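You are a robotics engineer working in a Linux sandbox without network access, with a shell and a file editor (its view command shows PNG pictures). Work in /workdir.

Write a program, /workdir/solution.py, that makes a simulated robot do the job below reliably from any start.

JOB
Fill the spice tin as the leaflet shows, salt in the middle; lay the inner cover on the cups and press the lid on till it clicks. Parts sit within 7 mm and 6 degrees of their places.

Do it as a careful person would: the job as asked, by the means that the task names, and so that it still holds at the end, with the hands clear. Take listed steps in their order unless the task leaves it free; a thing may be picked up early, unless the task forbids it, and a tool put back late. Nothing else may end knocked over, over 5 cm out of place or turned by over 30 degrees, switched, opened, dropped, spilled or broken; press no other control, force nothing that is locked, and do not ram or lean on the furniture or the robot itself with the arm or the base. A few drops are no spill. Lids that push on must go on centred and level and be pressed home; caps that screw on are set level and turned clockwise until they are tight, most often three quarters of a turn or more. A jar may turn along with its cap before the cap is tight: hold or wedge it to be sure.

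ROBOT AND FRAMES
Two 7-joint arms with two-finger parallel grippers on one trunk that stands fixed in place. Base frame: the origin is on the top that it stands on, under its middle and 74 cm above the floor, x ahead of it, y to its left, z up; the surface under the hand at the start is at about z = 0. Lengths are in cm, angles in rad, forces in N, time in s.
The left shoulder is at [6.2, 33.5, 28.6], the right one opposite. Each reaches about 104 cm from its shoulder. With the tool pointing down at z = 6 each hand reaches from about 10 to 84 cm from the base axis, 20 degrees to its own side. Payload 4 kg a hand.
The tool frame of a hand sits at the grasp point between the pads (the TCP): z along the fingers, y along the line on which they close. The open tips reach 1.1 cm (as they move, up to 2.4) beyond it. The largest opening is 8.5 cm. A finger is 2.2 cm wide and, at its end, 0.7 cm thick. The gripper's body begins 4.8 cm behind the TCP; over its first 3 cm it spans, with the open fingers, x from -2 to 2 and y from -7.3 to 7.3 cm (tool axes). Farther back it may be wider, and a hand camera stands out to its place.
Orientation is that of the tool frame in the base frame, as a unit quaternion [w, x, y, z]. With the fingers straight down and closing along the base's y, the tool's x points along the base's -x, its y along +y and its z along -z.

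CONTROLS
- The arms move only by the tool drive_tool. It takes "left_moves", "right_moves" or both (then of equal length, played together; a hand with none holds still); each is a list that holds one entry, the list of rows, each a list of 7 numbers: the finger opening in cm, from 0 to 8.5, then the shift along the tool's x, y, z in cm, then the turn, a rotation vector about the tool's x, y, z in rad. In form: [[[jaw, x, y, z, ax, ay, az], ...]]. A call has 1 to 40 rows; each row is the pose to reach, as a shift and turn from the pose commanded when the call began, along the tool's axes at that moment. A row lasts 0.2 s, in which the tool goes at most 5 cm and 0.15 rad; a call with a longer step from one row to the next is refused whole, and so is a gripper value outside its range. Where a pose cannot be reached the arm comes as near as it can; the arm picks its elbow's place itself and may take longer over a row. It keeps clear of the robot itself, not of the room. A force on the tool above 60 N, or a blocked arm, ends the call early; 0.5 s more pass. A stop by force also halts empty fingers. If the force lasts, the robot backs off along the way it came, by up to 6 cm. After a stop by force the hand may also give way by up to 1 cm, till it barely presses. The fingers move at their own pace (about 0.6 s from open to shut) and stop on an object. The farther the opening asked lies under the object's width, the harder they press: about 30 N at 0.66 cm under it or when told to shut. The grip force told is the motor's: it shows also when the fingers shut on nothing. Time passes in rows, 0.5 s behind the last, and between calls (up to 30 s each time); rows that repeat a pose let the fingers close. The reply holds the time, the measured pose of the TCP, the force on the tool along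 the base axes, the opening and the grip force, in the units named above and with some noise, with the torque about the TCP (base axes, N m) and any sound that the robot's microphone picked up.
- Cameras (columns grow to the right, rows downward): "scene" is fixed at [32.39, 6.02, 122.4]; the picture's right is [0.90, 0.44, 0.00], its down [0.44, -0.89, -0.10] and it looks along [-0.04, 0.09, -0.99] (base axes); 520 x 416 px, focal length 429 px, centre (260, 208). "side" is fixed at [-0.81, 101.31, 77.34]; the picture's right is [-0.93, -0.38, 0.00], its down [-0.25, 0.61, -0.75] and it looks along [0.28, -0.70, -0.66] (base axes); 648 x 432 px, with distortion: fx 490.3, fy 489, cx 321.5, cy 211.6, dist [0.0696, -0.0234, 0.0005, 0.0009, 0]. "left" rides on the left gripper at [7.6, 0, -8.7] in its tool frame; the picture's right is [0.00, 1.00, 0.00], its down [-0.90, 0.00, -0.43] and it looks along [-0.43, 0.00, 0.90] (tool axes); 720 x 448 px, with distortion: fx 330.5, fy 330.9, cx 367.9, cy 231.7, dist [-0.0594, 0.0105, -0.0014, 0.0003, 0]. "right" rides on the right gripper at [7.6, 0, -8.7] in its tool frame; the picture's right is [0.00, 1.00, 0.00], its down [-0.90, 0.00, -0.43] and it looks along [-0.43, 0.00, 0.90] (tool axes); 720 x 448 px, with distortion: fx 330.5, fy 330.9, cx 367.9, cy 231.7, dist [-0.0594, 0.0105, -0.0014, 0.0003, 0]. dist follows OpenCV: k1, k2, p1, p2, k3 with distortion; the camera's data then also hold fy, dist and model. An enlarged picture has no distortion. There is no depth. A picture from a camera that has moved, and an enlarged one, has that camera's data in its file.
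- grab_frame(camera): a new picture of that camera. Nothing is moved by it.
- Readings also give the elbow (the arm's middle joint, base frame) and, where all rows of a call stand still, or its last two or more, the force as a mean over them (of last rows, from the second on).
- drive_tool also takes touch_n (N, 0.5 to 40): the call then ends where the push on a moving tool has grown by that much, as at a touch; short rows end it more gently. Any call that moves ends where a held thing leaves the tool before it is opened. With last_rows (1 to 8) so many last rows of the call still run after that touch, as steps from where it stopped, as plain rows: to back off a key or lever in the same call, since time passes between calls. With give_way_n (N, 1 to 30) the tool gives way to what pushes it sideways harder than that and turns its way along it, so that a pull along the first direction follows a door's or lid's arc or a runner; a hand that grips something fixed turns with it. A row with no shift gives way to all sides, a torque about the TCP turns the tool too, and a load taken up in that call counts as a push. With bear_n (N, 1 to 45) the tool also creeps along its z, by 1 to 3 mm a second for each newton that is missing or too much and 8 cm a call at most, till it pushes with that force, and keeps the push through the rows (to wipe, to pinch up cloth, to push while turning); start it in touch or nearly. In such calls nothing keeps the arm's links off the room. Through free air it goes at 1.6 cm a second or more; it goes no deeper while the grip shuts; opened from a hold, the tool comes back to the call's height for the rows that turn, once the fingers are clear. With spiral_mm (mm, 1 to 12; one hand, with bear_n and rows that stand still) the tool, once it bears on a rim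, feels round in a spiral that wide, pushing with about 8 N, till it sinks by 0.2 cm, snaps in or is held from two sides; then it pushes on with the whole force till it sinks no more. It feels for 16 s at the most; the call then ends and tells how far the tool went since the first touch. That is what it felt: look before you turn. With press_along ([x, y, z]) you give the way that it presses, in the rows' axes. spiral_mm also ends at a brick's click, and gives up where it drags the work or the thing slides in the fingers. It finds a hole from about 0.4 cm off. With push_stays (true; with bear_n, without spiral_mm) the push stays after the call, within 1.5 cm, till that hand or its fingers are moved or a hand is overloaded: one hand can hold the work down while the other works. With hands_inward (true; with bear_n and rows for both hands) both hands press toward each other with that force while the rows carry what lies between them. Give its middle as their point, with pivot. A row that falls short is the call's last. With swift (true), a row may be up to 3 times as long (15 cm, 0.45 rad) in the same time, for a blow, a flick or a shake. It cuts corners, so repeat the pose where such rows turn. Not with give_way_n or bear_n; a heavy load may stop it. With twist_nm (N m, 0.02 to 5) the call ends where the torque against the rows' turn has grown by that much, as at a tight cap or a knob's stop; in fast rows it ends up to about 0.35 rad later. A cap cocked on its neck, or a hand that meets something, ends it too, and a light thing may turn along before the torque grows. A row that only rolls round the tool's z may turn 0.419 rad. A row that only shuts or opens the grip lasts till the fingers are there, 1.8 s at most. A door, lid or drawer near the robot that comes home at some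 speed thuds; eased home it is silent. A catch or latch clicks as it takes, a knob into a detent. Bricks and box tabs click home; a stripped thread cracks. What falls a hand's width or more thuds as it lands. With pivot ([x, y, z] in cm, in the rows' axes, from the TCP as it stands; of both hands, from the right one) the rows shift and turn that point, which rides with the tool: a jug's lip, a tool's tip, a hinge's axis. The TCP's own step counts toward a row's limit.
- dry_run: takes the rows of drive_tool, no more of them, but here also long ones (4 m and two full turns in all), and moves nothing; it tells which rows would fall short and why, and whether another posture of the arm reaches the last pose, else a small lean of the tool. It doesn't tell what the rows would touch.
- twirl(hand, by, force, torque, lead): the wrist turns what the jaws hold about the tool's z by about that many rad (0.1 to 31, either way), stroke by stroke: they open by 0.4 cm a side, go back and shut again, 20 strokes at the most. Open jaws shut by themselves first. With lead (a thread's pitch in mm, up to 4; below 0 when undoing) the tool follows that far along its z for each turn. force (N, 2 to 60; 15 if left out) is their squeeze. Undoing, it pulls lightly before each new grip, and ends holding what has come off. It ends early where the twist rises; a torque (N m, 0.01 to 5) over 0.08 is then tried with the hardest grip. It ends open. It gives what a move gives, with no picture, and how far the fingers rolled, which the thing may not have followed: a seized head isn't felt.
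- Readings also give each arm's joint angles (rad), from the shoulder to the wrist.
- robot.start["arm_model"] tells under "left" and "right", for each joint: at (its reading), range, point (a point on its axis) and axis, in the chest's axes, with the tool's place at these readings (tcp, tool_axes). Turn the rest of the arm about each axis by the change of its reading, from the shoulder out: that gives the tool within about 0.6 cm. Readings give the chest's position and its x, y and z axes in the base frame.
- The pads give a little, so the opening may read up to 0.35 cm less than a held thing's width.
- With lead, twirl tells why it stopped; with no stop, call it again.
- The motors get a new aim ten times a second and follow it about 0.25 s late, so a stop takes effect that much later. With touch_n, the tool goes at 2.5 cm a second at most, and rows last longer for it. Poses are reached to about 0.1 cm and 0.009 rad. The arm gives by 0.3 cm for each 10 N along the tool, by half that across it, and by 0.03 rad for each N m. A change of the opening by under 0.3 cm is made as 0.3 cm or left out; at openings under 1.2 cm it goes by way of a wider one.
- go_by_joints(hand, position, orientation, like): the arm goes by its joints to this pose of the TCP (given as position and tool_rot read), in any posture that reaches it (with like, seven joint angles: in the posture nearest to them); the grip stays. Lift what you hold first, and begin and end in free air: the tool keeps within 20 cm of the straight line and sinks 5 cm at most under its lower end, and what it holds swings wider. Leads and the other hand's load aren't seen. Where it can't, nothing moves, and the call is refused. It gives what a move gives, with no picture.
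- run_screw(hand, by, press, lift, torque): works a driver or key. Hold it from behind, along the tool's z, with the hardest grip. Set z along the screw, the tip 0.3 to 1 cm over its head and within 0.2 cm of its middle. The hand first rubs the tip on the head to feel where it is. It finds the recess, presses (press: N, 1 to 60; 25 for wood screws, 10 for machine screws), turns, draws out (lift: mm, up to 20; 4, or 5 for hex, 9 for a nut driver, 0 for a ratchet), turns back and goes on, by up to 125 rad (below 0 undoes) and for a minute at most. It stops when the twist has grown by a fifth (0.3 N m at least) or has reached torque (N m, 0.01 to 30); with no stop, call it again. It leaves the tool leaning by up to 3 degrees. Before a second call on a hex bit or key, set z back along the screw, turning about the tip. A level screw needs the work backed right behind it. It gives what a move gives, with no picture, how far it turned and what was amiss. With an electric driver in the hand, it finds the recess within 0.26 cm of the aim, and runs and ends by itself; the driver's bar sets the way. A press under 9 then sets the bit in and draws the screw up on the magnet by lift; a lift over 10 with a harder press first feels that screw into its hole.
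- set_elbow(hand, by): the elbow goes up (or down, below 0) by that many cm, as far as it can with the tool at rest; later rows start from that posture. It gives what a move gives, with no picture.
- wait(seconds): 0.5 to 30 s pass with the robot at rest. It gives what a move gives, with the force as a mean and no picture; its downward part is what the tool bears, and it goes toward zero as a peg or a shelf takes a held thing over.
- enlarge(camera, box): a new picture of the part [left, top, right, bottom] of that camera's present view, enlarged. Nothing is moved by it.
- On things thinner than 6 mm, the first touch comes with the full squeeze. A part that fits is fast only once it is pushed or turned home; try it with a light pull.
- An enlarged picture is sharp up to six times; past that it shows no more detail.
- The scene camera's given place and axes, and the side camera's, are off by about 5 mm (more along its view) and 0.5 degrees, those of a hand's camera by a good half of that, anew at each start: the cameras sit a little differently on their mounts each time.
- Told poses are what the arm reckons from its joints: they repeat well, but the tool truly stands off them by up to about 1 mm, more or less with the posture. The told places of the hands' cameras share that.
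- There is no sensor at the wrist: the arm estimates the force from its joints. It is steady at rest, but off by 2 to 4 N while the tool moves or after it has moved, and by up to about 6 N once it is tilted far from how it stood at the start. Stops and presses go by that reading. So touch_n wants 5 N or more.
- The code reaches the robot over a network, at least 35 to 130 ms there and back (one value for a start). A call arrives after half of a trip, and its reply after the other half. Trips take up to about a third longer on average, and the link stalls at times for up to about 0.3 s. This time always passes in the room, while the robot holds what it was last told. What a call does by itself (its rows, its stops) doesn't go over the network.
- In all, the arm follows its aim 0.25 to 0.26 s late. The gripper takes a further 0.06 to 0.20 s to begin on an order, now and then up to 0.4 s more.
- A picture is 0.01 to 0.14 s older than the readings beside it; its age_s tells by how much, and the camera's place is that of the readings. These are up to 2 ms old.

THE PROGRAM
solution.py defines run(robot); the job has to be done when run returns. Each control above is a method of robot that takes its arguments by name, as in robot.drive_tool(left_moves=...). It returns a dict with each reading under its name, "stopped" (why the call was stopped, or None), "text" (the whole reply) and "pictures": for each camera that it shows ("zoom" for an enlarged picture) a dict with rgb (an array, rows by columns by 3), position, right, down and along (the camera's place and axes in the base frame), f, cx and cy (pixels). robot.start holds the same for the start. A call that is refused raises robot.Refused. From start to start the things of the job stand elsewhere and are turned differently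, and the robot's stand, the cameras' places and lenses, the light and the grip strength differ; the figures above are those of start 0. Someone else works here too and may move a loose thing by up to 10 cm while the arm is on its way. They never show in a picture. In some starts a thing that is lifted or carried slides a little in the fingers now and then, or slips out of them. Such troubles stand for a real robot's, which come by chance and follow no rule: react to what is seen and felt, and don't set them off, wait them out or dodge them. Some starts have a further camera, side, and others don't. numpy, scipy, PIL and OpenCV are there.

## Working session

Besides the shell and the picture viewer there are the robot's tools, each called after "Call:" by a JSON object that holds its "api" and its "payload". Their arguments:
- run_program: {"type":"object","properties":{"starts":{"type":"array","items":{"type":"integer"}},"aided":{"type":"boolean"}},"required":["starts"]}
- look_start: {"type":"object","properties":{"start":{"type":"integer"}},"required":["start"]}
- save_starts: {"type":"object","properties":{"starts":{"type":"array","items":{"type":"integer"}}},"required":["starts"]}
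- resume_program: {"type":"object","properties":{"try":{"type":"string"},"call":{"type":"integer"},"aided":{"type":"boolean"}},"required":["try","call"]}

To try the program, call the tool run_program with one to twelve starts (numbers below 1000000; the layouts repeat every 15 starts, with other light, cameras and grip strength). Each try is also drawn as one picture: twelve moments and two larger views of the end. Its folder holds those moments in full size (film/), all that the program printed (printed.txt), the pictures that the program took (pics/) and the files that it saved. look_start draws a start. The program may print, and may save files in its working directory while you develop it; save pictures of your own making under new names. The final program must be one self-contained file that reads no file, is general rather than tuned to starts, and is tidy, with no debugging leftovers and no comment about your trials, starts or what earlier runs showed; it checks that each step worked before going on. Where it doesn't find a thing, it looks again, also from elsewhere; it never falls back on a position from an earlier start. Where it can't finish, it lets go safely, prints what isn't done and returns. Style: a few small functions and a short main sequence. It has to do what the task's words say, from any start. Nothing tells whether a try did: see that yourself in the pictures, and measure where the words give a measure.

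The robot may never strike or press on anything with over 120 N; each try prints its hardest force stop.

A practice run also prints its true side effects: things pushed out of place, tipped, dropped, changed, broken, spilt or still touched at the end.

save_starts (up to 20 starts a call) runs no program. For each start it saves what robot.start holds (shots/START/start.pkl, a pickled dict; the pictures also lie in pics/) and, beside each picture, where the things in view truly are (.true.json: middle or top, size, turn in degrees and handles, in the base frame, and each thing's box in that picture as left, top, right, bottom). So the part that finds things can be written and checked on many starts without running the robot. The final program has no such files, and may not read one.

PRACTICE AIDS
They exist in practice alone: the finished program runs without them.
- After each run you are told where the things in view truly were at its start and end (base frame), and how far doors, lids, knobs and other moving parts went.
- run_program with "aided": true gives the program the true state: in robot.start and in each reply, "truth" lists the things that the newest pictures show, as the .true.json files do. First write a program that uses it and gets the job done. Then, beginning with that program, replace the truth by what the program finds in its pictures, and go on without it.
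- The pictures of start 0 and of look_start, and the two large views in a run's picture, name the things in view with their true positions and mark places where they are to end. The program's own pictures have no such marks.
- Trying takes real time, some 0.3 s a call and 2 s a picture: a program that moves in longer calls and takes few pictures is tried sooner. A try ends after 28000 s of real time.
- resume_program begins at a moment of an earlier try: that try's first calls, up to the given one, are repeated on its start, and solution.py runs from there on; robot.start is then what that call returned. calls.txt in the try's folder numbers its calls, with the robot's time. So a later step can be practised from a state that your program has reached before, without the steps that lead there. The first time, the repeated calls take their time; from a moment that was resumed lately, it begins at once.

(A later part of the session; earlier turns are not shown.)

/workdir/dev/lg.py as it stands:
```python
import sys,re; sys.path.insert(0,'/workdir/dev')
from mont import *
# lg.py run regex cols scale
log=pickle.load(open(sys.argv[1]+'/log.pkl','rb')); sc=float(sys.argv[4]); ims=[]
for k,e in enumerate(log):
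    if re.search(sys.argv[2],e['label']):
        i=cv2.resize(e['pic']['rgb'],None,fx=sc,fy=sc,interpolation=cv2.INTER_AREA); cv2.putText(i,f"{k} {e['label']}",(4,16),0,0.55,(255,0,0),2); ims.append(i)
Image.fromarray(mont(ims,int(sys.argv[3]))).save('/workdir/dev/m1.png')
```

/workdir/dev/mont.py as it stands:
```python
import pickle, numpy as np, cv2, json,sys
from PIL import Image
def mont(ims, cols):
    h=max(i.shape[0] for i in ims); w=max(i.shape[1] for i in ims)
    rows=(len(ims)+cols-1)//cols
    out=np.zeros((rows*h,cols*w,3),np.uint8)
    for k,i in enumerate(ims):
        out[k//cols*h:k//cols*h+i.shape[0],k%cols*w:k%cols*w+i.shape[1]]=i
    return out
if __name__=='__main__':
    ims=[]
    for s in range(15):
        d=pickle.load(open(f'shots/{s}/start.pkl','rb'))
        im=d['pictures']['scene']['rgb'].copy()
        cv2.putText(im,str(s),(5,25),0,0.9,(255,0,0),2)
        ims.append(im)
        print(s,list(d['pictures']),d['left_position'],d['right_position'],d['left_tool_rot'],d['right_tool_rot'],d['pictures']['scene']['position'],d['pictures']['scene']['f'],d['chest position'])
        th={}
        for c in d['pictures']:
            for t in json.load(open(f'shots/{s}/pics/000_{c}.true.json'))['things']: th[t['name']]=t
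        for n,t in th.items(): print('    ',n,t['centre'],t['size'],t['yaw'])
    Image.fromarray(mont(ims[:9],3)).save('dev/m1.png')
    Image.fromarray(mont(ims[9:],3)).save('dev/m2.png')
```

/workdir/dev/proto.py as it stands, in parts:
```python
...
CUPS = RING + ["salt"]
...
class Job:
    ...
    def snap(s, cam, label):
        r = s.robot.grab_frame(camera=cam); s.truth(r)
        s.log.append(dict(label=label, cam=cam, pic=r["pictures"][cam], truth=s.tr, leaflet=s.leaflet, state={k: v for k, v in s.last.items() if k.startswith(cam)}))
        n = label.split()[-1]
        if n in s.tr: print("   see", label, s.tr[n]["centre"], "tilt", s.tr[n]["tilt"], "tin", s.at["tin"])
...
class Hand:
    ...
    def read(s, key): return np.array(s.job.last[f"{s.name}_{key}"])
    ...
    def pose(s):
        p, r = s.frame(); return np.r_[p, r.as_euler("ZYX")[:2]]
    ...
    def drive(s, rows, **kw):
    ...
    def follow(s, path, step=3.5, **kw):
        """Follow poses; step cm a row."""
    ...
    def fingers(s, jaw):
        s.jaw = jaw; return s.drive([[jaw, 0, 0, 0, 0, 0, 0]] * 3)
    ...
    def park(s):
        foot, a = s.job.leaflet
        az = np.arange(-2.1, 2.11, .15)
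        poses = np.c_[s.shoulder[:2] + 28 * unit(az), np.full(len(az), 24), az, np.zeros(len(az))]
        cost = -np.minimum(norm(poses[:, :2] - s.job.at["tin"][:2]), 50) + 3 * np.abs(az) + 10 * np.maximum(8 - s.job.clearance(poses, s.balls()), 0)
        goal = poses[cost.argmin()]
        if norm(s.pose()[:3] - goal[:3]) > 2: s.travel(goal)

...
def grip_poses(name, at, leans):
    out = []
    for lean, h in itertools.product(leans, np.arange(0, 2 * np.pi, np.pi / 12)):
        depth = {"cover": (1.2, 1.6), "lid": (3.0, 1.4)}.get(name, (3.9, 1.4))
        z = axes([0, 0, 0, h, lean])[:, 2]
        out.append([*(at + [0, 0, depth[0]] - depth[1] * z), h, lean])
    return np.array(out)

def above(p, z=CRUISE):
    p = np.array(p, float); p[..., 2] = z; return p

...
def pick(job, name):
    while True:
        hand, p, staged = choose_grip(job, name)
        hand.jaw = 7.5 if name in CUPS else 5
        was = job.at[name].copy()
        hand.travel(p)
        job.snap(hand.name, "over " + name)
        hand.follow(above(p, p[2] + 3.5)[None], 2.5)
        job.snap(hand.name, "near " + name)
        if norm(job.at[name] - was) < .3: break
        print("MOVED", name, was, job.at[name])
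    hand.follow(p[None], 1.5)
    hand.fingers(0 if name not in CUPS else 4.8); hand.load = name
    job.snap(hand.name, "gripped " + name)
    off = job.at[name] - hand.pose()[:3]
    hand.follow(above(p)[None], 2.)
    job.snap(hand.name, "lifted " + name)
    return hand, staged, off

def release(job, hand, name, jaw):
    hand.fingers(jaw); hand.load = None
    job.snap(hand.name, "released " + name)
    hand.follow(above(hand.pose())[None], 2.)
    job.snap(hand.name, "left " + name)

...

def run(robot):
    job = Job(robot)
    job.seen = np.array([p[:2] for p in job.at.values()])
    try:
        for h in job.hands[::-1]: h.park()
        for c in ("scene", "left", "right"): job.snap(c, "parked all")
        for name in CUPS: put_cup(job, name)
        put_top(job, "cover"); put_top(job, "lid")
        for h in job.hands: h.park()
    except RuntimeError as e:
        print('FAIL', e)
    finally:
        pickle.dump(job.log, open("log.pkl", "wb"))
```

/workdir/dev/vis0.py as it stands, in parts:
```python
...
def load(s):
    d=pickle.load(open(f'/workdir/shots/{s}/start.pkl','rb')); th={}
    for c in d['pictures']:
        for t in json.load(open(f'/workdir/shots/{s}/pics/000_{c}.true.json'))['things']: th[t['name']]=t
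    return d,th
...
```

View /workdir/start0/pics/000_scene.png

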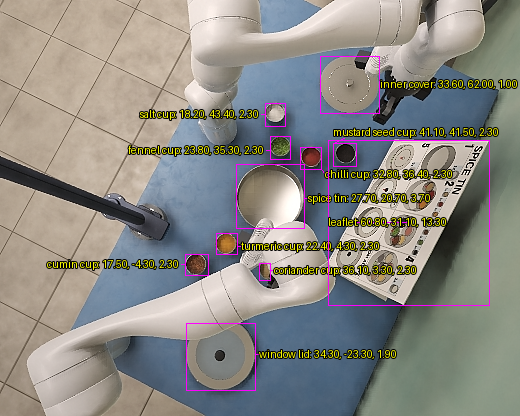

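View /workdir/start0/pics/000_side.png

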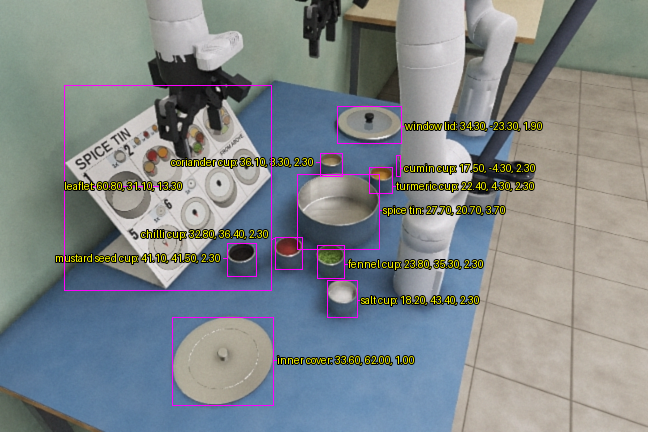

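```bash
cd /workdir && python dev/mont.py > /tmp/mont.txt; cat /tmp/mont.txt | cut -c1-200 | sed 's/\[5.7, 5.7, 4.5\].*//' | head -200
```

```text
0 ['scene', 'right', 'left', 'side'] [41.58, 46.89, 35.18] [36.88, 7.1, 36.0] [0.0, -0.001, 1.0, 0.0] [0.0, 0.0, 1.0, 0.0] [ 32.39   6.02 122.4 ] 429.3 [0.0, 0.01, 28.58]
     spice tin [27.7, 20.7, 3.7] [18.3, 18.3, 7.4] -94.0
     salt cup [18.2, 43.4, 2.3] 
     turmeric cup [22.4, 4.3, 2.3] 
     chilli cup [32.8, 36.4, 2.3] 
     coriander cup [36.1, 3.3, 2.3] 
     mustard seed cup [41.1, 41.5, 2.3] 
     fennel cup [23.8, 35.3, 2.3] 
     cumin cup [17.5, -4.3, 2.3] 
     inner cover [33.6, 62.0, 1.0] [17.3, 17.3, 1.9] -77.0
     window lid [34.3, -23.3, 1.9] [19.2, 19.2, 3.8] -109.0
     leaflet [60.8, 31.1, 13.3] [42.0, 19.3, 26.5] -93.0
1 ['scene', 'right', 'left', 'side'] [37.69, 50.13, 34.22] [37.64, 1.15, 32.63] [0.001, 0.001, 1.0, 0.001] [0.001, 0.001, 1.0, 0.001] [ 21.56   1.88 119.55] 443.3 [-0.0, 0.01, 28.57]
     spice tin [31.0, 19.9, 3.7] [18.3, 18.3, 7.4] -88.0
     salt cup [14.2, 41.8, 2.3] 
     turmeric cup [14.4, 17.3, 2.3] 
     chilli cup [30.4, 35.2, 2.3] 
     coriander cup [25.8, 4.4, 2.3] 
     mustard seed cup [33.9, 44.9, 2.3] 
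     fennel cup [16.9, 27.1, 2.3] 
     cumin cup [13.5, 1.5, 2.3] 
     inner cover [34.6, 61.5, 1.0] [17.3, 17.3, 1.9] -83.0
     window lid [20.1, -18.1, 1.9] [19.2, 19.2, 3.8] -88.0
     leaflet [56.5, 13.4, 13.3] [42.0, 19.3, 26.5] -101.0
2 ['scene', 'right', 'left', 'side'] [35.03, 52.01, 34.75] [37.63, 1.33, 33.28] [0.0, 0.0, 1.0, 0.0] [0.0, 0.002, 1.0, 0.001] [ 30.11  19.13 117.21] 448.3 [0.01, -0.0, 28.59]
     spice tin [30.9, 19.6, 3.7] [18.3, 18.3, 7.4] -97.0
     salt cup [14.9, 45.2, 2.3] 
     turmeric cup [12.8, 11.3, 2.3] 
     chilli cup [34.4, 35.1, 2.3] 
     coriander cup [38.5, 3.1, 2.3] 
     mustard seed cup [39.2, 46.1, 2.3] 
     fennel cup [25.1, 36.0, 2.3] 
     cumin cup [16.5, -0.7, 2.3] 
     inner cover [20.9, 60.0, 1.0] [17.3, 17.3, 1.9] -98.0
     window lid [40.5, -19.8, 1.9] [19.2, 19.2, 3.8] -98.0
     leaflet [57.4, 31.7, 13.3] [42.0, 19.3, 26.5] -97.0
3 ['scene', 'right', 'left', 'side'] [46.27, 58.32, 25.35] [37.45, 3.49, 27.24] [0.0, 0.0, 1.0, 0.001] [0.0, 0.001, 1.0, 0.0] [  3.13  -5.01 115.07] 391.1 [0.01, -0.0, 28.57]
     spice tin [31.1, 19.9, 3.7] [18.3, 18.3, 7.4] -83.0
     salt cup [19.6, 42.9, 2.3] 
     turmeric cup [22.4, 4.2, 2.3] 
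     chilli cup [33.6, 35.4, 2.3] 
     coriander cup [35.2, 4.5, 2.3] 
     mustard seed cup [29.0, 44.1, 2.3] 
     fennel cup [11.7, 23.6, 2.3] 
     cumin cup [13.1, 7.0, 2.3] 
     inner cover [28.2, 59.1, 1.0] [17.3, 17.3, 1.9] -98.0
     window lid [32.2, -19.4, 1.9] [19.2, 19.2, 3.8] -96.0
     leaflet [57.4, 29.5, 13.3] [42.0, 19.3, 26.5] -81.0
4 ['scene', 'right', 'left', 'side'] [44.45, 58.17, 27.57] [37.6, 2.75, 29.23] [0.0, 0.001, 1.0, 0.0] [0.001, 0.0, 1.0, 0.0] [-2.5150e+01  8.0000e-02  1.4056e+02] 571.5 [0.0, -0.01, 28.57]
     spice tin [31.3, 19.4, 3.7] [18.3, 18.3, 7.4] -89.0
     salt cup [13.5, 44.2, 2.3] 
     turmeric cup [14.3, 7.3, 2.3] 
     chilli cup [34.4, 34.1, 2.3] 
     coriander cup [33.7, 3.1, 2.3] 
     mustard seed cup [34.7, 44.3, 2.3] 
     fennel cup [25.7, 39.5, 2.3] 
     cumin cup [21.1, -2.8, 2.3] 
     inner cover [22.6, 59.9, 1.0] [17.3, 17.3, 1.9] -79.0
     window lid [37.6, -13.5, 1.9] [19.2, 19.2, 3.8] -91.0
     leaflet [55.3, 24.1, 13.3] [42.0, 19.3, 26.5] -82.0
5 ['scene', 'right', 'left', 'side'] [44.37, 48.88, 33.68] [37.43, 3.47, 35.75] [0.0, 0.0, 1.0, 0.0] [-0.001, 0.0, 1.0, 0.0] [ 10.69   0.19 122.31] 358.2 [-0.01, -0.0, 28.58]
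     spice tin [23.7, 12.6, 3.7] [18.3, 18.3, 7.4] -137.0
     salt cup [18.2, 35.0, 2.3] 
     turmeric cup [2.3, 15.8, 2.3] 
     chilli cup [36.0, 21.0, 2.3] 
     coriander cup [9.6, 5.7, 2.3] 
     mustard seed cup [41.1, 27.8, 2.3] 
     fennel cup [27.6, 29.2, 2.3] 
     cumin cup [-7.1, 9.3, 2.3] 
     inner cover [52.2, 41.8, 1.0] [17.3, 17.3, 1.9] -169.0
     window lid [-5.4, -19.2, 1.9] [19.2, 19.2, 3.8] -140.0
     leaflet [46.1, -0.9, 13.3] [42.0, 19.3, 26.5] -139.0
6 ['scene', 'right', 'left', 'side'] [41.57, 48.63, 29.34] [37.05, 6.45, 27.51] [-0.001, 0.0, 1.0, 0.001] [0.001, 0.0, 1.0, 0.001] [  1.64  -7.51 122.52] 460.3 [0.0, -0.02, 28.58]
     spice tin [29.8, 19.1, 3.7] [18.3, 18.3, 7.4] -92.0
     salt cup [16.5, 44.6, 2.3] 
     turmeric cup [11.7, 12.7, 2.3] 
     chilli cup [34.9, 36.0, 2.3] 
     coriander cup [20.7, 3.9, 2.3] 
     mustard seed cup [29.0, 44.5, 2.3] 
     fennel cup [21.6, 35.7, 2.3] 
     cumin cup [11.0, 0.8, 2.3] 
     inner cover [38.4, 60.9, 1.0] [17.3, 17.3, 1.9] -120.0
     window lid [26.0, -21.1, 1.9] [19.2, 19.2, 3.8] -63.0
     leaflet [62.3, 14.1, 13.3] [42.0, 19.3, 26.5] -91.0
7 ['scene', 'right', 'left', 'side'] [38.69, 49.31, 31.74] [37.63, 1.12, 27.81] [0.0, 0.0, 1.0, 0.0] [0.0, 0.001, 1.0, 0.0] [ -6.05   0.13 119.76] 563.5 [-0.01, -0.03, 28.59]
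     spice tin [33.4, 20.0, 3.7] [18.3, 18.3, 7.4] -92.0
     salt cup [14.8, 44.2, 2.3] 
     turmeric cup [17.6, 10.9, 2.3] 
     chilli cup [35.7, 34.4, 2.3] 
     coriander cup [33.2, 3.3, 2.3] 
     mustard seed cup [23.9, 44.0, 2.3] 
     fennel cup [17.3, 23.0, 2.3] 
     cumin cup [16.2, 0.9, 2.3] 
     inner cover [38.0, 60.5, 1.0] [17.3, 17.3, 1.9] -101.0
     window lid [34.2, -22.4, 1.9] [19.2, 19.2, 3.8] -123.0
     leaflet [60.9, 21.7, 13.3] [42.0, 19.3, 26.5] -95.0
8 ['scene', 'right', 'left', 'side'] [43.68, 61.29, 29.34] [36.94, 7.02, 35.97] [0.0, 0.001, 1.0, 0.0] [0.0, 0.0, 1.0, 0.0] [ -7.41   6.24 118.38] 557.2 [0.02, -0.01, 28.57]
     spice tin [31.2, 19.4, 3.7] [18.3, 18.3, 7.4] -91.0
     salt cup [21.8, 46.0, 2.3] 
     turmeric cup [12.3, 15.5, 2.3] 
     chilli cup [38.7, 39.0, 2.3] 
     coriander cup [32.6, 3.7, 2.3] 
     mustard seed cup [34.0, 46.8, 2.3] 
     fennel cup [18.6, 34.0, 2.3] 
     cumin cup [17.1, -2.3, 2.3] 
     inner cover [41.0, 60.8, 1.0] [17.3, 17.3, 1.9] -85.0
     window lid [41.7, -15.8, 1.9] [19.2, 19.2, 3.8] -86.0
     leaflet [54.1, 22.9, 13.3] [42.0, 19.3, 26.5] -92.0
9 ['scene', 'right', 'left', 'side'] [45.81, 59.68, 29.08] [36.97, 6.93, 35.95] [0.0, 0.001, 1.0, 0.0] [-0.001, 0.0, 1.0, -0.001] [-21.11  -1.03 144.91] 571.5 [0.0, -0.0, 28.58]
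     spice tin [31.6, 19.6, 3.7] [18.3, 18.3, 7.4] -92.0
     salt cup [13.6, 44.0, 2.3] 
     turmeric cup [13.2, 13.5, 2.3] 
     chilli cup [31.9, 34.7, 2.3] 
     coriander cup [34.3, 4.2, 2.3] 
     mustard seed cup [37.0, 45.3, 2.3] 
     fennel cup [15.6, 24.0, 2.3] 
     cumin cup [18.5, -4.0, 2.3] 
     inner cover [20.7, 60.4, 1.0] [17.3, 17.3, 1.9] -89.0
     window lid [29.7, -21.7, 1.9] [19.2, 19.2, 3.8] -93.0
     leaflet [57.6, 30.8, 13.3] [42.0, 19.3, 26.5] -78.0
10 ['scene', 'right', 'left', 'side'] [42.34, 57.26, 28.51] [37.6, 1.28, 28.73] [0.001, 0.001, 1.0, 0.0] [0.0, 0.0, 1.0, 0.001] [ -8.81  16.41 113.45] 519.0 [0.01, -0.01, 28.58]
     spice tin [33.2, 20.9, 3.7] [18.3, 18.3, 7.4] -87.0
     salt cup [21.0, 43.5, 2.3] 
     turmeric cup [17.0, 14.0, 2.3] 
     chilli cup [40.1, 35.4, 2.3] 
     coriander cup [31.3, 4.8, 2.3] 
     mustard seed cup [31.3, 38.7, 2.3] 
     fennel cup [15.1, 25.3, 2.3] 
     cumin cup [14.0, 2.1, 2.3] 
     inner cover [21.0, 58.3, 1.0] [17.3, 17.3, 1.9] -97.0
     window lid [34.5, -21.6, 1.9] [19.2, 19.2, 3.8] -82.0
     leaflet [59.1, 13.2, 13.3] [42.0, 19.3, 26.5] -91.0
11 ['scene', 'right', 'left', 'side'] [42.22, 62.27, 31.27] [37.18, 6.1, 31.69] [0.001, 0.002, 1.0, 0.001] [0.0, 0.0, 1.0, 0.002] [ 49.91  32.44 113.88] 531.6 [-0.0, -0.0, 28.57]
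     spice tin [34.9, 20.8, 3.7] [18.3, 18.3, 7.4] -87.0
     salt cup [12.0, 41.6, 2.3] 
     turmeric cup [12.2, 15.2, 2.3] 
     chilli cup [39.4, 35.2, 2.3] 
     coriander cup [40.4, 5.7, 2.3] 
     mustard seed cup [29.5, 43.5, 2.3] 
     fennel cup [17.4, 30.5, 2.3] 
     cumin cup [18.0, -2.2, 2.3] 
     inner cover [30.4, 63.0, 1.0] [17.3, 17.3, 1.9] -88.0
     window lid [40.5, -14.0, 1.9] [19.2, 19.2, 3.8] -106.0
     leaflet [56.3, 20.9, 13.3] [42.0, 19.3, 26.5] -90.0
12 ['scene', 'right', 'left', 'side'] [42.24, 56.17, 32.11] [37.35, 4.74, 29.32] [0.001, 0.001, 1.0, 0.001] [0.0, 0.0, 1.0, 0.0] [ 22.31  -5.97 118.98] 448.3 [0.03, 0.01, 28.58]
     spice tin [32.1, 20.9, 3.7] [18.3, 18.3, 7.4] -88.0
     salt cup [23.3, 44.7, 2.3] 
     turmeric cup [15.1, 11.8, 2.3] 
     chilli cup [30.5, 34.9, 2.3] 
     coriander cup [32.4, 5.8, 2.3] 
     mustard seed cup [37.2, 43.3, 2.3] 
     fennel cup [12.0, 21.3, 2.3] 
     cumin cup [16.9, -6.0, 2.3] 
     inner cover [29.0, 61.3, 1.0] [17.3, 17.3, 1.9] -83.0
     window lid [31.2, -22.9, 1.9] [19.2, 19.2, 3.8] -83.0
     leaflet [57.1, 19.6, 13.3] [42.0, 19.3, 26.5] -78.0
13 ['scene', 'right', 'left', 'side'] [43.45, 61.41, 24.99] [37.67, 0.68, 29.98] [0.0, 0.0, 1.0, 0.0] [0.001, -0.003, 1.0, -0.001] [-15.73   4.56 109.47] 487.9 [-0.01, -0.0, 28.57]
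     spice tin [28.6, 20.9, 3.7] [18.3, 18.3, 7.4] -91.0
     salt cup [21.1, 43.7, 2.3] 
     turmeric cup [14.0, 10.9, 2.3] 
     chilli cup [32.5, 35.2, 2.3] 
     coriander cup [31.8, 3.8, 2.3] 
     mustard seed cup [31.1, 44.0, 2.3] 
     fennel cup [23.4, 35.6, 2.3] 
     cumin cup [11.9, -0.1, 2.3] 
     inner cover [18.1, 60.1, 1.0] [17.3, 17.3, 1.9] -88.0
     window lid [40.4, -20.1, 1.9] [19.2, 19.2, 3.8] -114.0
     leaflet [58.7, 18.4, 13.3] [42.0, 19.3, 26.5] -97.0
14 ['scene', 'right', 'left', 'side'] [49.19, 53.24, 28.82] [37.59, -0.03, 28.36] [0.001, 0.0, 1.0, 0.0] [0.0, 0.0, 1.0, 0.0] [ 27.65   6.56 120.96] 571.5 [-0.02, 0.02, 28.59]
     spice tin [31.5, 19.8, 3.7] [18.3, 18.3, 7.4] -91.0
     salt cup [16.9, 43.2, 2.3] 
     turmeric cup [11.3, 12.8, 2.3] 
     chilli cup [37.7, 34.8, 2.3] 
     coriander cup [37.5, 2.0, 2.3] 
     mustard seed cup [25.5, 43.1, 2.3] 
     fennel cup [16.3, 24.2, 2.3] 
     cumin cup [12.8, 1.0, 2.3] 
     inner cover [32.5, 59.9, 1.0] [17.3, 17.3, 1.9] -117.0
     window lid [27.1, -18.2, 1.9] [19.2, 19.2, 3.8] -88.0
     leaflet [53.6, 14.8, 13.3] [42.0, 19.3, 26.5] -91.0
```

View /workdir/dev/m1.png

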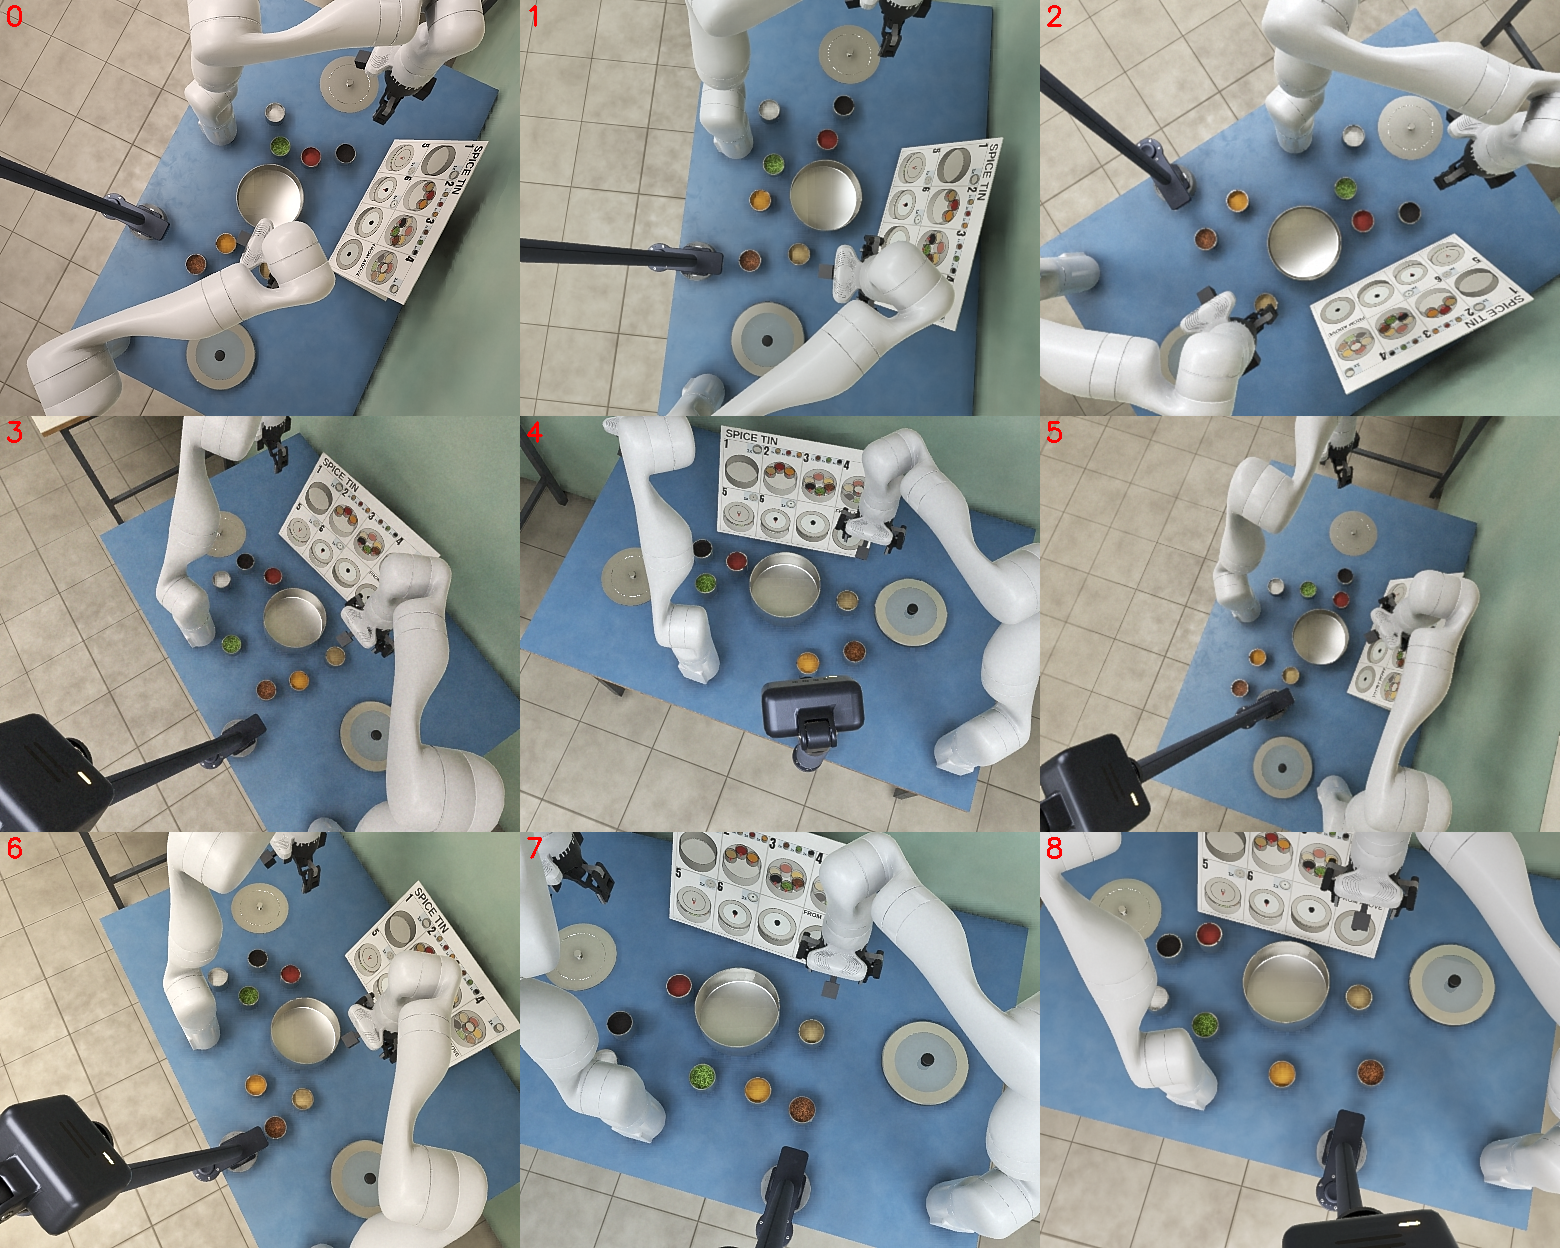

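```bash
cd /workdir && cp dev/m1.png dev/scenes1.png && cp dev/m2.png dev/scenes2.png && python - <<'E'
import pickle
log=pickle.load(open('runs/007_start0/log.pkl','rb'))
print([(k,e['label']) for k,e in enumerate(log)])
print({k:v for k,v in log[5]['pic'].items() if k!='rgb'})
print(log[5]['state'])
d=pickle.load(open('shots/0/start.pkl','rb'))
print(d['arm_model'])
E
```

```text
[(0, 'parked all'), (1, 'parked all'), (2, 'parked all'), (3, 'over coriander'), (4, 'near coriander'), (5, 'gripped coriander'), (6, 'lifted coriander'), (7, 'overtin coriander'), (8, 'entering coriander'), (9, 'released coriander'), (10, 'left coriander'), (11, 'over chilli'), (12, 'near chilli'), (13, 'gripped chilli'), (14, 'lifted chilli'), (15, 'overtin chilli'), (16, 'entering chilli'), (17, 'released chilli'), (18, 'left chilli'), (19, 'over turmeric'), (20, 'near turmeric'), (21, 'gripped turmeric'), (22, 'lifted turmeric'), (23, 'overtin turmeric'), (24, 'entering turmeric'), (25, 'released turmeric'), (26, 'left turmeric'), (27, 'over cumin'), (28, 'near cumin'), (29, 'gripped cumin'), (30, 'lifted cumin'), (31, 'overtin cumin'), (32, 'entering cumin'), (33, 'released cumin'), (34, 'left cumin'), (35, 'over fennel'), (36, 'near fennel'), (37, 'gripped fennel'), (38, 'lifted fennel'), (39, 'overspot fennel'), (40, 'released fennel'), (41, 'left fennel'), (42, 'over fennel'), (43, 'near fennel'), (44, 'gripped fennel'), (45, 'lifted fennel'), (46, 'overtin fennel'), (47, 'entering fennel'), (48, 'released fennel'), (49, 'left fennel'), (50, 'over mustard'), (51, 'near mustard'), (52, 'gripped mustard'), (53, 'lifted mustard'), (54, 'overspot mustard'), (55, 'released mustard'), (56, 'left mustard'), (57, 'over mustard'), (58, 'near mustard'), (59, 'gripped mustard'), (60, 'lifted mustard'),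 (61, 'overtin mustard'), (62, 'entering mustard'), (63, 'released mustard'), (64, 'left mustard'), (65, 'over salt'), (66, 'near salt'), (67, 'gripped salt'), (68, 'lifted salt'), (69, 'overspot salt'), (70, 'released salt'), (71, 'left salt'), (72, 'over salt'), (73, 'near salt'), (74, 'gripped salt'), (75, 'lifted salt'), (76, 'overtin salt'), (77, 'entering salt'), (78, 'released salt'), (79, 'left salt'), (80, 'over cover'), (81, 'near cover'), (82, 'gripped cover'), (83, 'lifted cover'), (84, 'overtin cover'), (85, 'entering cover'), (86, 'touch cover'), (87, 'released cover'), (88, 'left cover'), (89, 'over lid'), (90, 'near lid'), (91, 'gripped lid'), (92, 'lifted lid'), (93, 'overtin lid'), (94, 'entering lid'), (95, 'touch lid'), (96, 'press lid'), (97, 'press lid'), (98, 'press lid'), (99, 'press lid'), (100, 'press lid'), (101, 'press lid'), (102, 'released lid'), (103, 'left lid')]
{'position': array([41.61, -2.12, 14.  ]), 'right': array([-0.7055, -0.7086,  0.0022]), 'down': array([-0.6383,  0.6368,  0.4326]), 'along': array([-0.3079,  0.3038, -0.9016]), 'f': 330.5, 'cx': 367.9, 'cy': 231.7, 'fy': 330.9, 'dist': array([-0.0594,  0.0105, -0.0014,  0.0003,  0.    ]), 'model': 'radial', 'age_s': 0.038}
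{'left_position': [36.13, 3.26, 5.36], 'left_tool_rot': [0.001, 0.924, -0.382, 0.0], 'left_wrist_force': [-1.2, 0.1, 0.9], 'left_mean force': [-1.19, 0.11, 0.8], 'left_wrist_torque': [0.05, -0.38, 0.22], 'left_grip_width': 5.67, 'left_finger_force': 29.3, 'left_joint angles': [0.991, 0.646, 0.312, 1.929, -0.326, 0.618, 0.314], 'left_elbow': [20.39, 12.0, 62.1], "left joints allow a turn about the tool's z of": [4.014, -4.189]}
{'left': {'at': [0.31782, 0.20193, 0.86848, 1.55177, -0.15516, 1.45944, -2.58623], 'range': [[-3.05433, 3.05433], [-2.19911, 2.19911], [-3.05433, 3.05433], [0.03491, 2.53073], [-3.05433, 3.05433], [-2.04204, 2.04204], [-3.05433, 3.05433]], 'point': [[6.0, 33.0, -12.83], [6.17, 33.51, 0.0], [10.38, 32.8, 20.61], [14.71, 30.94, 41.13], [32.61, 41.36, 38.72], [41.55, 46.92, 37.54], [41.57, 46.9, 20.8]], 'axis': [[0.0, 0.0, -1.0], [0.3125, 0.9499, 0.0], [0.1905, -0.0627, 0.9797], [-0.5085, 0.8473, 0.1531], [0.8432, 0.526, -0.1109], [-0.5294, 0.8484, -0.0005], [0.0005, -0.0002, -1.0]], 'slides': [False, False, False, False, False, False, False], 'tcp': [41.57, 46.9, 6.59], 'tool_axes': [[-1.0, -0.0025, -0.0005], [-0.0025, 1.0, -0.0002], [0.0005, -0.0002, -1.0]]}, 'right': {'at': [0.91577, 0.47351, 0.00733, 1.06762, -0.00367, 1.60082, 2.23263], 'range': [[-3.05433, 3.05433], [-2.19911, 2.19911], [-3.05433, 3.05433], [0.03491, 2.53073], [-3.05433, 3.05433], [-2.04204, 2.04204], [-3.05433, 3.05433]], 'point': [[6.0, -33.0, -12.83], [6.43, -33.33, 0.0], [12.78, -26.11, 18.73], [18.12, -18.11, 37.45], [30.42, -1.28, 38.07], [36.91, 7.09, 38.38], [36.89, 7.1, 21.64]], 'axis': [[0.0, 0.0, 1.0], [-0.793, 0.6092, 0.0], [-0.2778, -0.3616, -0.89], [-0.7889, 0.6145, -0.0034], [-0.6141, -0.7887, -0.0298], [-0.789, 0.6144, 0.0003], [0.0004, 0.0, 1.0]], 'slides': [False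, False, False, False, False, False, False], 'tcp': [36.88, 7.1, 7.43], 'tool_axes': [[-1.0, -0.0002, 0.0004], [-0.0002, 1.0, 0.0], [-0.0004, 0.0, -1.0]]}}
```

```bash
cd /workdir && python dev/lg.py runs/008_start1 "(parked|coriander|mustard)" 4 0.62
```

```text
(no output)
```

View /workdir/dev/m1.png

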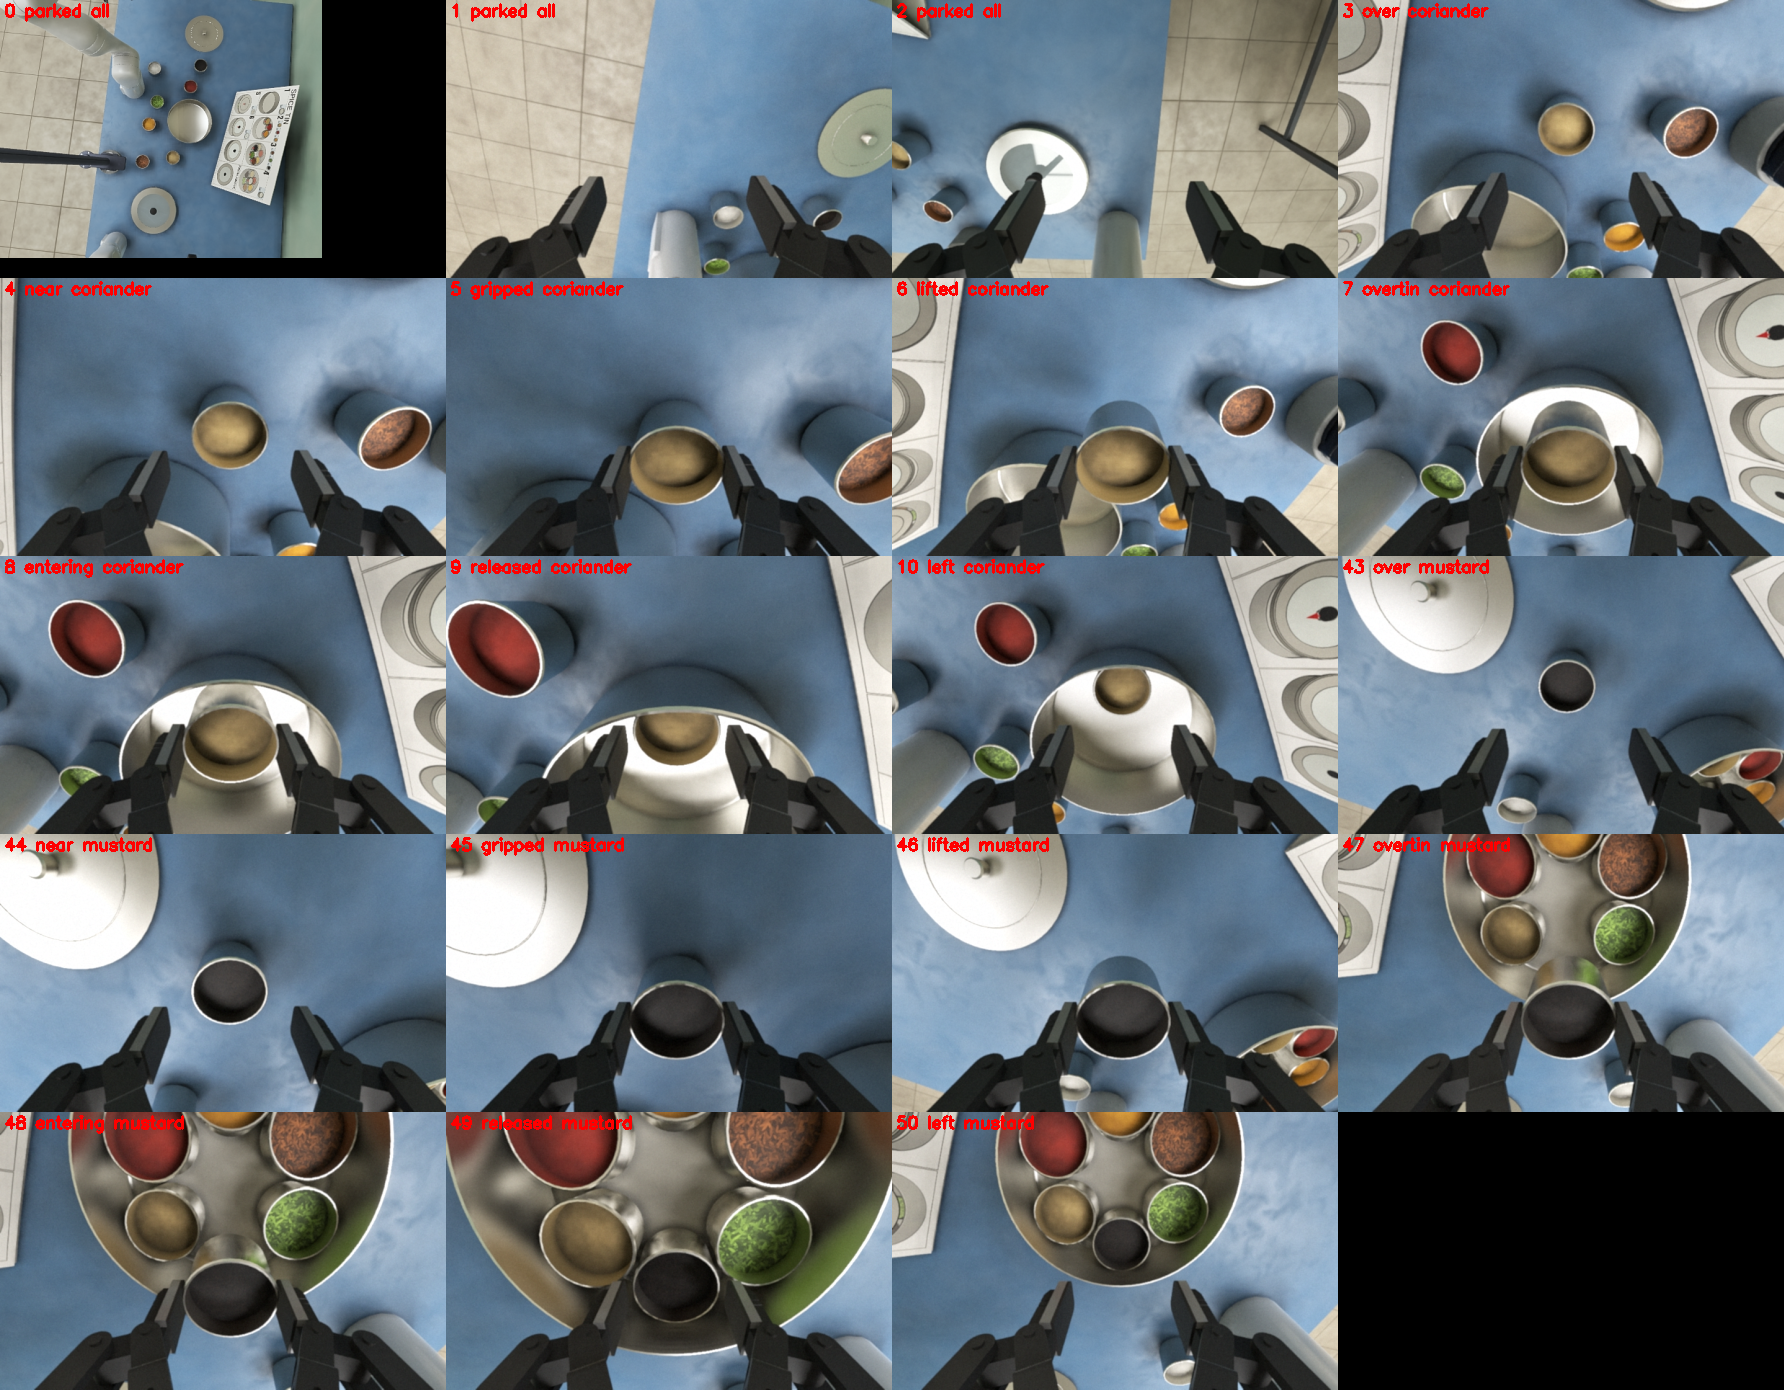

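```bash
cd /workdir && ls runs/008_start2; for s in 2 3 11; do echo "=== $s"; tail -n 22 runs/008_start$s/printed.txt | cut -c1-260; done; python dev/vis0.py 2>/dev/null || (cd dev && python vis0.py)
```

```text
calls.txt
film
film.png
log.pkl
pics
printed.txt
solution.py
=== 2
    4.1 left [-0.42 60.22 23.96  1.8   0.01] w 8.51 gf 0.0 F [0.  0.1 1.1] q [-0.1 -0.3  1.5  2.1  0.3  1.1 -0.3] 
    8.1 right [ 35.73 -17.02  28.33   1.57  -0.  ] w 8.51 gf 0.1 F [ 2.1 -0.6  1.5] q [ 0.7  0.1  0.2  1.8 -0.   1.2  1.1] 
   11.9 right [ 34.05 -32.99  24.03   0.     0.01] w 8.51 gf 0.1 F [ 0.5 -1.2  2.1] q [ 0.5  0.   0.5  2.1 -0.   1.1  0. ] 
grip coriander left [38.5  3.1  5.3  5.5  0. ]  1.4
   19.0 left [38.23  2.93 14.41 -0.79 -0.  ] w 7.52 gf 0.1 F [ 0.5  0.  -0.8] q [ 0.9  0.5  0.2  1.8 -0.1  0.9  0.1] 
   see over coriander [38.5, 3.1, 2.3] tilt 0 tin [30.9 19.6  0. ]
   20.9 left [38.57  3.22  8.84 -0.79  0.  ] w 7.52 gf 0.0 F [-0.3 -0.4  0.4] q [ 0.8  0.6  0.2  1.8 -0.1  0.7  0.2] 
   see near coriander [38.5, 3.1, 2.3] tilt 0 tin [30.9 19.6  0. ]
   22.9 left [38.48  3.05  5.28 -0.78  0.  ] w 7.52 gf 0.0 F [-0.1  0.1  1.1] q [ 0.8  0.7  0.1  1.9 -0.2  0.6  0.2] 
   24.5 left [38.5   3.05  5.28 -0.78 -0.  ] w 5.6 gf 20.7 F [ 0.1 -0.2  1.6] q [ 0.8  0.7  0.1  1.9 -0.2  0.6  0.2] 
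   see gripped coriander [38.5, 3.1, 2.3] tilt 0 tin [30.9 19.6  0. ]
   26.3 left [38.48  3.06 12.64 -0.78 -0.  ] w 4.83 gf 0.1 F [ 0.5  1.2 -1.3] q [ 0.9  0.5  0.2  1.8 -0.1  0.8  0.1] ['stopped in row 6 (left hand): the held thing left the tool; the commanded pose is now the measured one']
        load [-0.12 -2.46 10.35] tilt 0
   see lifted coriander [40.2, 4.9, 2.3] tilt 0 tin [30.9 19.6  0. ]
FAIL lost
=== 3
    8.4 right [ 35.61 -16.14  25.53   1.57  -0.  ] w 8.51 gf 0.1 F [-0.5  1.5  0. ] q [ 0.7  0.1  0.3  1.9 -0.   1.1  1.1] 
   12.1 right [ 34.05 -33.02  24.03   0.01   0.  ] w 8.51 gf 0.1 F [-1.1  1.4 -0.1] q [0.5 0.  0.5 2.1 0.  1.  0. ] 
grip coriander left [35.2  4.5  5.3  5.5  0. ]  1.3
   18.6 left [34.97  4.35 14.3  -0.79  0.  ] w 7.52 gf 0.0 F [-0.5  0.4 -0.1] q [ 0.5  0.5 -0.4  1.9  0.3  0.8 -0.2] 
   see over coriander [35.2, 4.5, 2.3] tilt 0 tin [31.1 19.9  0. ]
   20.4 left [35.18  4.5   8.83 -0.79 -0.  ] w 7.52 gf 0.1 F [ 0.  -1.4  0.1] q [ 0.5  0.6 -0.4  1.9  0.3  0.7 -0.3] 
   see near coriander [33.4, -2.4, 2.3] tilt 0 tin [31.1 19.9  0. ]
MOVED coriander [35.2  4.5  0. ] [33.4 -2.4  0. ]
   22.4 left [35.27  4.49 14.6  -0.79 -0.  ] w 7.52 gf 0.0 F [-1.7 -0.8 -1.2] q [ 0.5  0.5 -0.4  1.9  0.2  0.8 -0.2] 
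   28.3 left [-0.47 60.23 24.11  1.8  -0.  ] w 7.52 gf 0.0 F [-0.8 -1.  -0.6] q [-1.  -0.   0.8  2.1  0.   1.   0. ] 
grip coriander right [33.4  -2.4   5.3   0.79  0.  ]  1.3
   31.9 right [33.52 -2.32 14.42  0.78  0.  ] w 7.52 gf 0.0 F [-0.3 -0.4 -0.6] q [ 1.   0.4  0.2  1.9 -0.1  0.8  0.1] 
   see over coriander [33.4, -2.4, 2.3] tilt 0 tin [31.1 19.9  0. ]
   33.7 right [33.45 -2.45  8.85  0.79 -0.  ] w 7.52 gf 0.0 F [0.1 0.2 1.1] q [ 1.   0.5  0.2  1.9 -0.2  0.7  0.1] 
   see near coriander [33.4, -2.4, 2.3] tilt 0 tin [31.1 19.9  0. ]
   35.5 right [33.37 -2.42  5.28  0.79  0.  ] w 7.52 gf 0.1 F [ 0.  -0.8  0. ] q [ 1.   0.6  0.2  2.  -0.2  0.6  0.1] 
   37.4 right [33.33 -2.43  5.34  0.79  0.01] w 5.64 gf 28.5 F [ 0.1 -0.9 -0.9] q [ 1.   0.6  0.2  2.  -0.2  0.6  0.1] 
   see gripped coriander [33.4, -2.4, 2.3] tilt 0 tin [31.1 19.9  0. ]
   39.3 right [33.41 -2.46 14.13  0.79 -0.  ] w 4.59 gf 0.1 F [-1.2  0.9 -0.7] q [ 1.   0.4  0.2  1.9 -0.1  0.8  0.1] ['stopped in row 8 (right hand): the held thing left the tool; the commanded pose is now the measured one']
        load [ 0.05  2.15 11.83] tilt 0
   see lifted coriander [35.0, -3.9, 2.3] tilt 0 tin [31.1 19.9  0. ]
FAIL lost
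=== 11
  136.4 right [28.89 20.94  7.09  0.    0.  ] w 6.26 gf 0.1 F [-0.3 -0.4  0.6] q [ 1.3  0.9  0.3  1.3 -0.3  1.  -1. ] 
        load [0.02 0.07 4.39] tilt 0
   see released fennel [28.9, 20.9, 2.7] tilt 0 tin [34.9 20.8  0. ]
  138.4 right [28.87 20.97 14.54  0.    0.  ] w 6.26 gf 0.1 F [-1.9 -0.4  0.8] q [ 1.3  0.8  0.3  1.2 -0.3  1.2 -1. ] 
   see left fennel [28.9, 20.9, 2.7] tilt 0 tin [34.9 20.8  0. ]
PLACED fennel [0.  0.1] 0.4 0
  143.1 right [ 33.87 -33.07  23.91  -0.01   0.  ] w 6.26 gf 0.1 F [-0.7 -1.2  0.4] q [ 0.6  0.   0.6  2.1 -0.   1.   0. ] 
grip mustard left [29.5  43.5   5.3   0.52  0.  ]  1.3
  146.6 left [29.54 43.41 14.53  0.52  0.  ] w 7.51 gf 0.0 F [-1.3 -0.1  1. ] q [-0.2  0.1  0.2  2.3 -0.   0.7 -0. ] 
   see over mustard [29.5, 43.5, 2.3] tilt 0 tin [34.9 20.8  0. ]
  148.4 left [29.44 43.58  8.77  0.52  0.  ] w 7.51 gf 0.0 F [-0.6  0.4  1.9] q [-0.3  0.3  0.2  2.4 -0.1  0.4  0.1] 
   see near mustard [29.5, 43.5, 2.3] tilt 0 tin [34.9 20.8  0. ]
  150.2 left [29.56 43.49  5.28  0.52  0.  ] w 7.51 gf 0.0 F [-0.2  0.   1. ] q [-0.3  0.4  0.1  2.4 -0.2  0.3  0.1] 
  151.8 left [29.57 43.48  5.29  0.52 -0.01] w 5.68 gf 22.6 F [-0.1  0.1  1. ] q [-0.3  0.4  0.1  2.5 -0.2  0.2  0.1] 
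   see gripped mustard [29.6, 43.4, 2.3] tilt 0 tin [34.9 20.8  0. ]
  154.0 left [29.5  43.47 14.55  0.52  0.  ] w 5.68 gf 22.1 F [ 0.3  0.8 -1.3] q [-0.2  0.1  0.2  2.3 -0.1  0.7 -0. ] 
        load [-0.03  0.06  3.05] tilt 1
   see lifted mustard [29.5, 43.4, 9.8] tilt 1 tin [34.9 20.8  0. ]
  154.9 left [29.53 43.4  14.54  0.52  0.  ] w 4.59 gf 0.1 F [0.3 1.1 0.3] q [-0.2  0.1  0.2  2.3 -0.1  0.7 -0. ] ['stopped in row 1 (left hand): the held thing left the tool; the commanded pose is now the measured one']
        load [-3.35 -1.01 12.25] tilt 0
   see overtin mustard [26.1, 42.6, 2.3] tilt 0 tin [34.9 20.8  0. ]
FAIL lost
0 tin -4.0 leaflet -3.0 table [np.float64(-0.75), np.float64(-3.75), np.float64(-0.25), np.float64(-0.25)]
1 tin 2.0 leaflet -11.0 table [np.float64(-0.25), np.float64(-0.25), np.float64(0.25), np.float64(-0.25)]
2 tin -7.0 leaflet -7.0 table [np.float64(0.75), np.float64(-0.25), np.float64(-0.25), np.float64(-0.25)]
3 tin 7.0 leaflet 9.0 table [np.float64(0.25), np.float64(9.75), np.float64(9.25), np.float64(-0.25)]
4 tin 1.0 leaflet 8.0 table [np.float64(1.25), np.float64(1.75), np.float64(-0.25), np.float64(0.25)]
5 tin -47.0 leaflet -49.0 table [np.float64(44.25), np.float64(-44.75), np.float64(44.75), np.float64(44.75)]
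6 tin -2.0 leaflet -1.0 table [np.float64(-0.75), np.float64(-0.75), np.float64(-0.25), np.float64(-0.25)]
7 tin -2.0 leaflet -5.0 table [np.float64(-0.25), np.float64(-4.25), np.float64(0.25), np.float64(0.25)]
8 tin -1.0 leaflet -2.0 table [np.float64(-0.25), np.float64(-1.25), np.float64(-0.25), np.float64(-0.25)]
9 tin -2.0 leaflet 12.0 table [np.float64(0.25), np.float64(-0.25), np.float64(12.25), np.float64(0.25)]
10 tin 3.0 leaflet -1.0 table [np.float64(-0.75), np.float64(-0.25), np.float64(-0.25), np.float64(-0.25)]
11 tin 3.0 leaflet 0.0 table [np.float64(-0.25), np.float64(0.25), np.float64(0.25), np.float64(-0.25)]
12 tin 2.0 leaflet 12.0 table [np.float64(0.25), np.float64(-43.25), np.float64(-0.25), np.float64(-0.25)]
13 tin -1.0 leaflet -7.0 table [np.float64(-0.25), np.float64(-5.75), np.float64(0.25), np.float64(-0.25)]
14 tin -1.0 leaflet -1.0 table [np.float64(-0.25), np.float64(-0.75), np.float64(-0.25), np.float64(-0.25)]
```

```bash
cd /workdir && python - <<'E'
s=open('dev/proto.py').read()
s=s[:s.index('def run(robot):')]
s=s.replace('.get(name, (3.9, 1.4))','.get(name, (1.4, 1.4))').replace('hand.fingers(0 if name not in CUPS else 4.8)','hand.fingers(0)').replace('above(p, p[2] + 3.5)[None], 2.5','above(p, 8.8)[None], 2.5')
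s+='''
def run(robot):
    job = Job(robot)
    job.snap0=job.snap
    for h in job.hands[::-1]: h.park()
    for name in ["coriander","chilli","cumin"]:
        hand, staged, off = pick(job, name)
        for k in range(3):
            hand.drive([[0,1,0,0,0,0,0],[0,2,0,0,0,0,0],[0,1,0,0,0,0,0],[0,0,0,0,0,0,0]])
        job.snap(hand.name, "carried "+name)
        if hand.read("grip_width")>5:
            hand.follow(above(hand.pose(), 5)[None], 2.)
            hand.follow(above(hand.pose(), 2.3)[None], .3, touch_n=6)
        release(job, hand, name, 7.5)
'''
open('solution.py','w').write(s)
E
```

```text
(no output)
```

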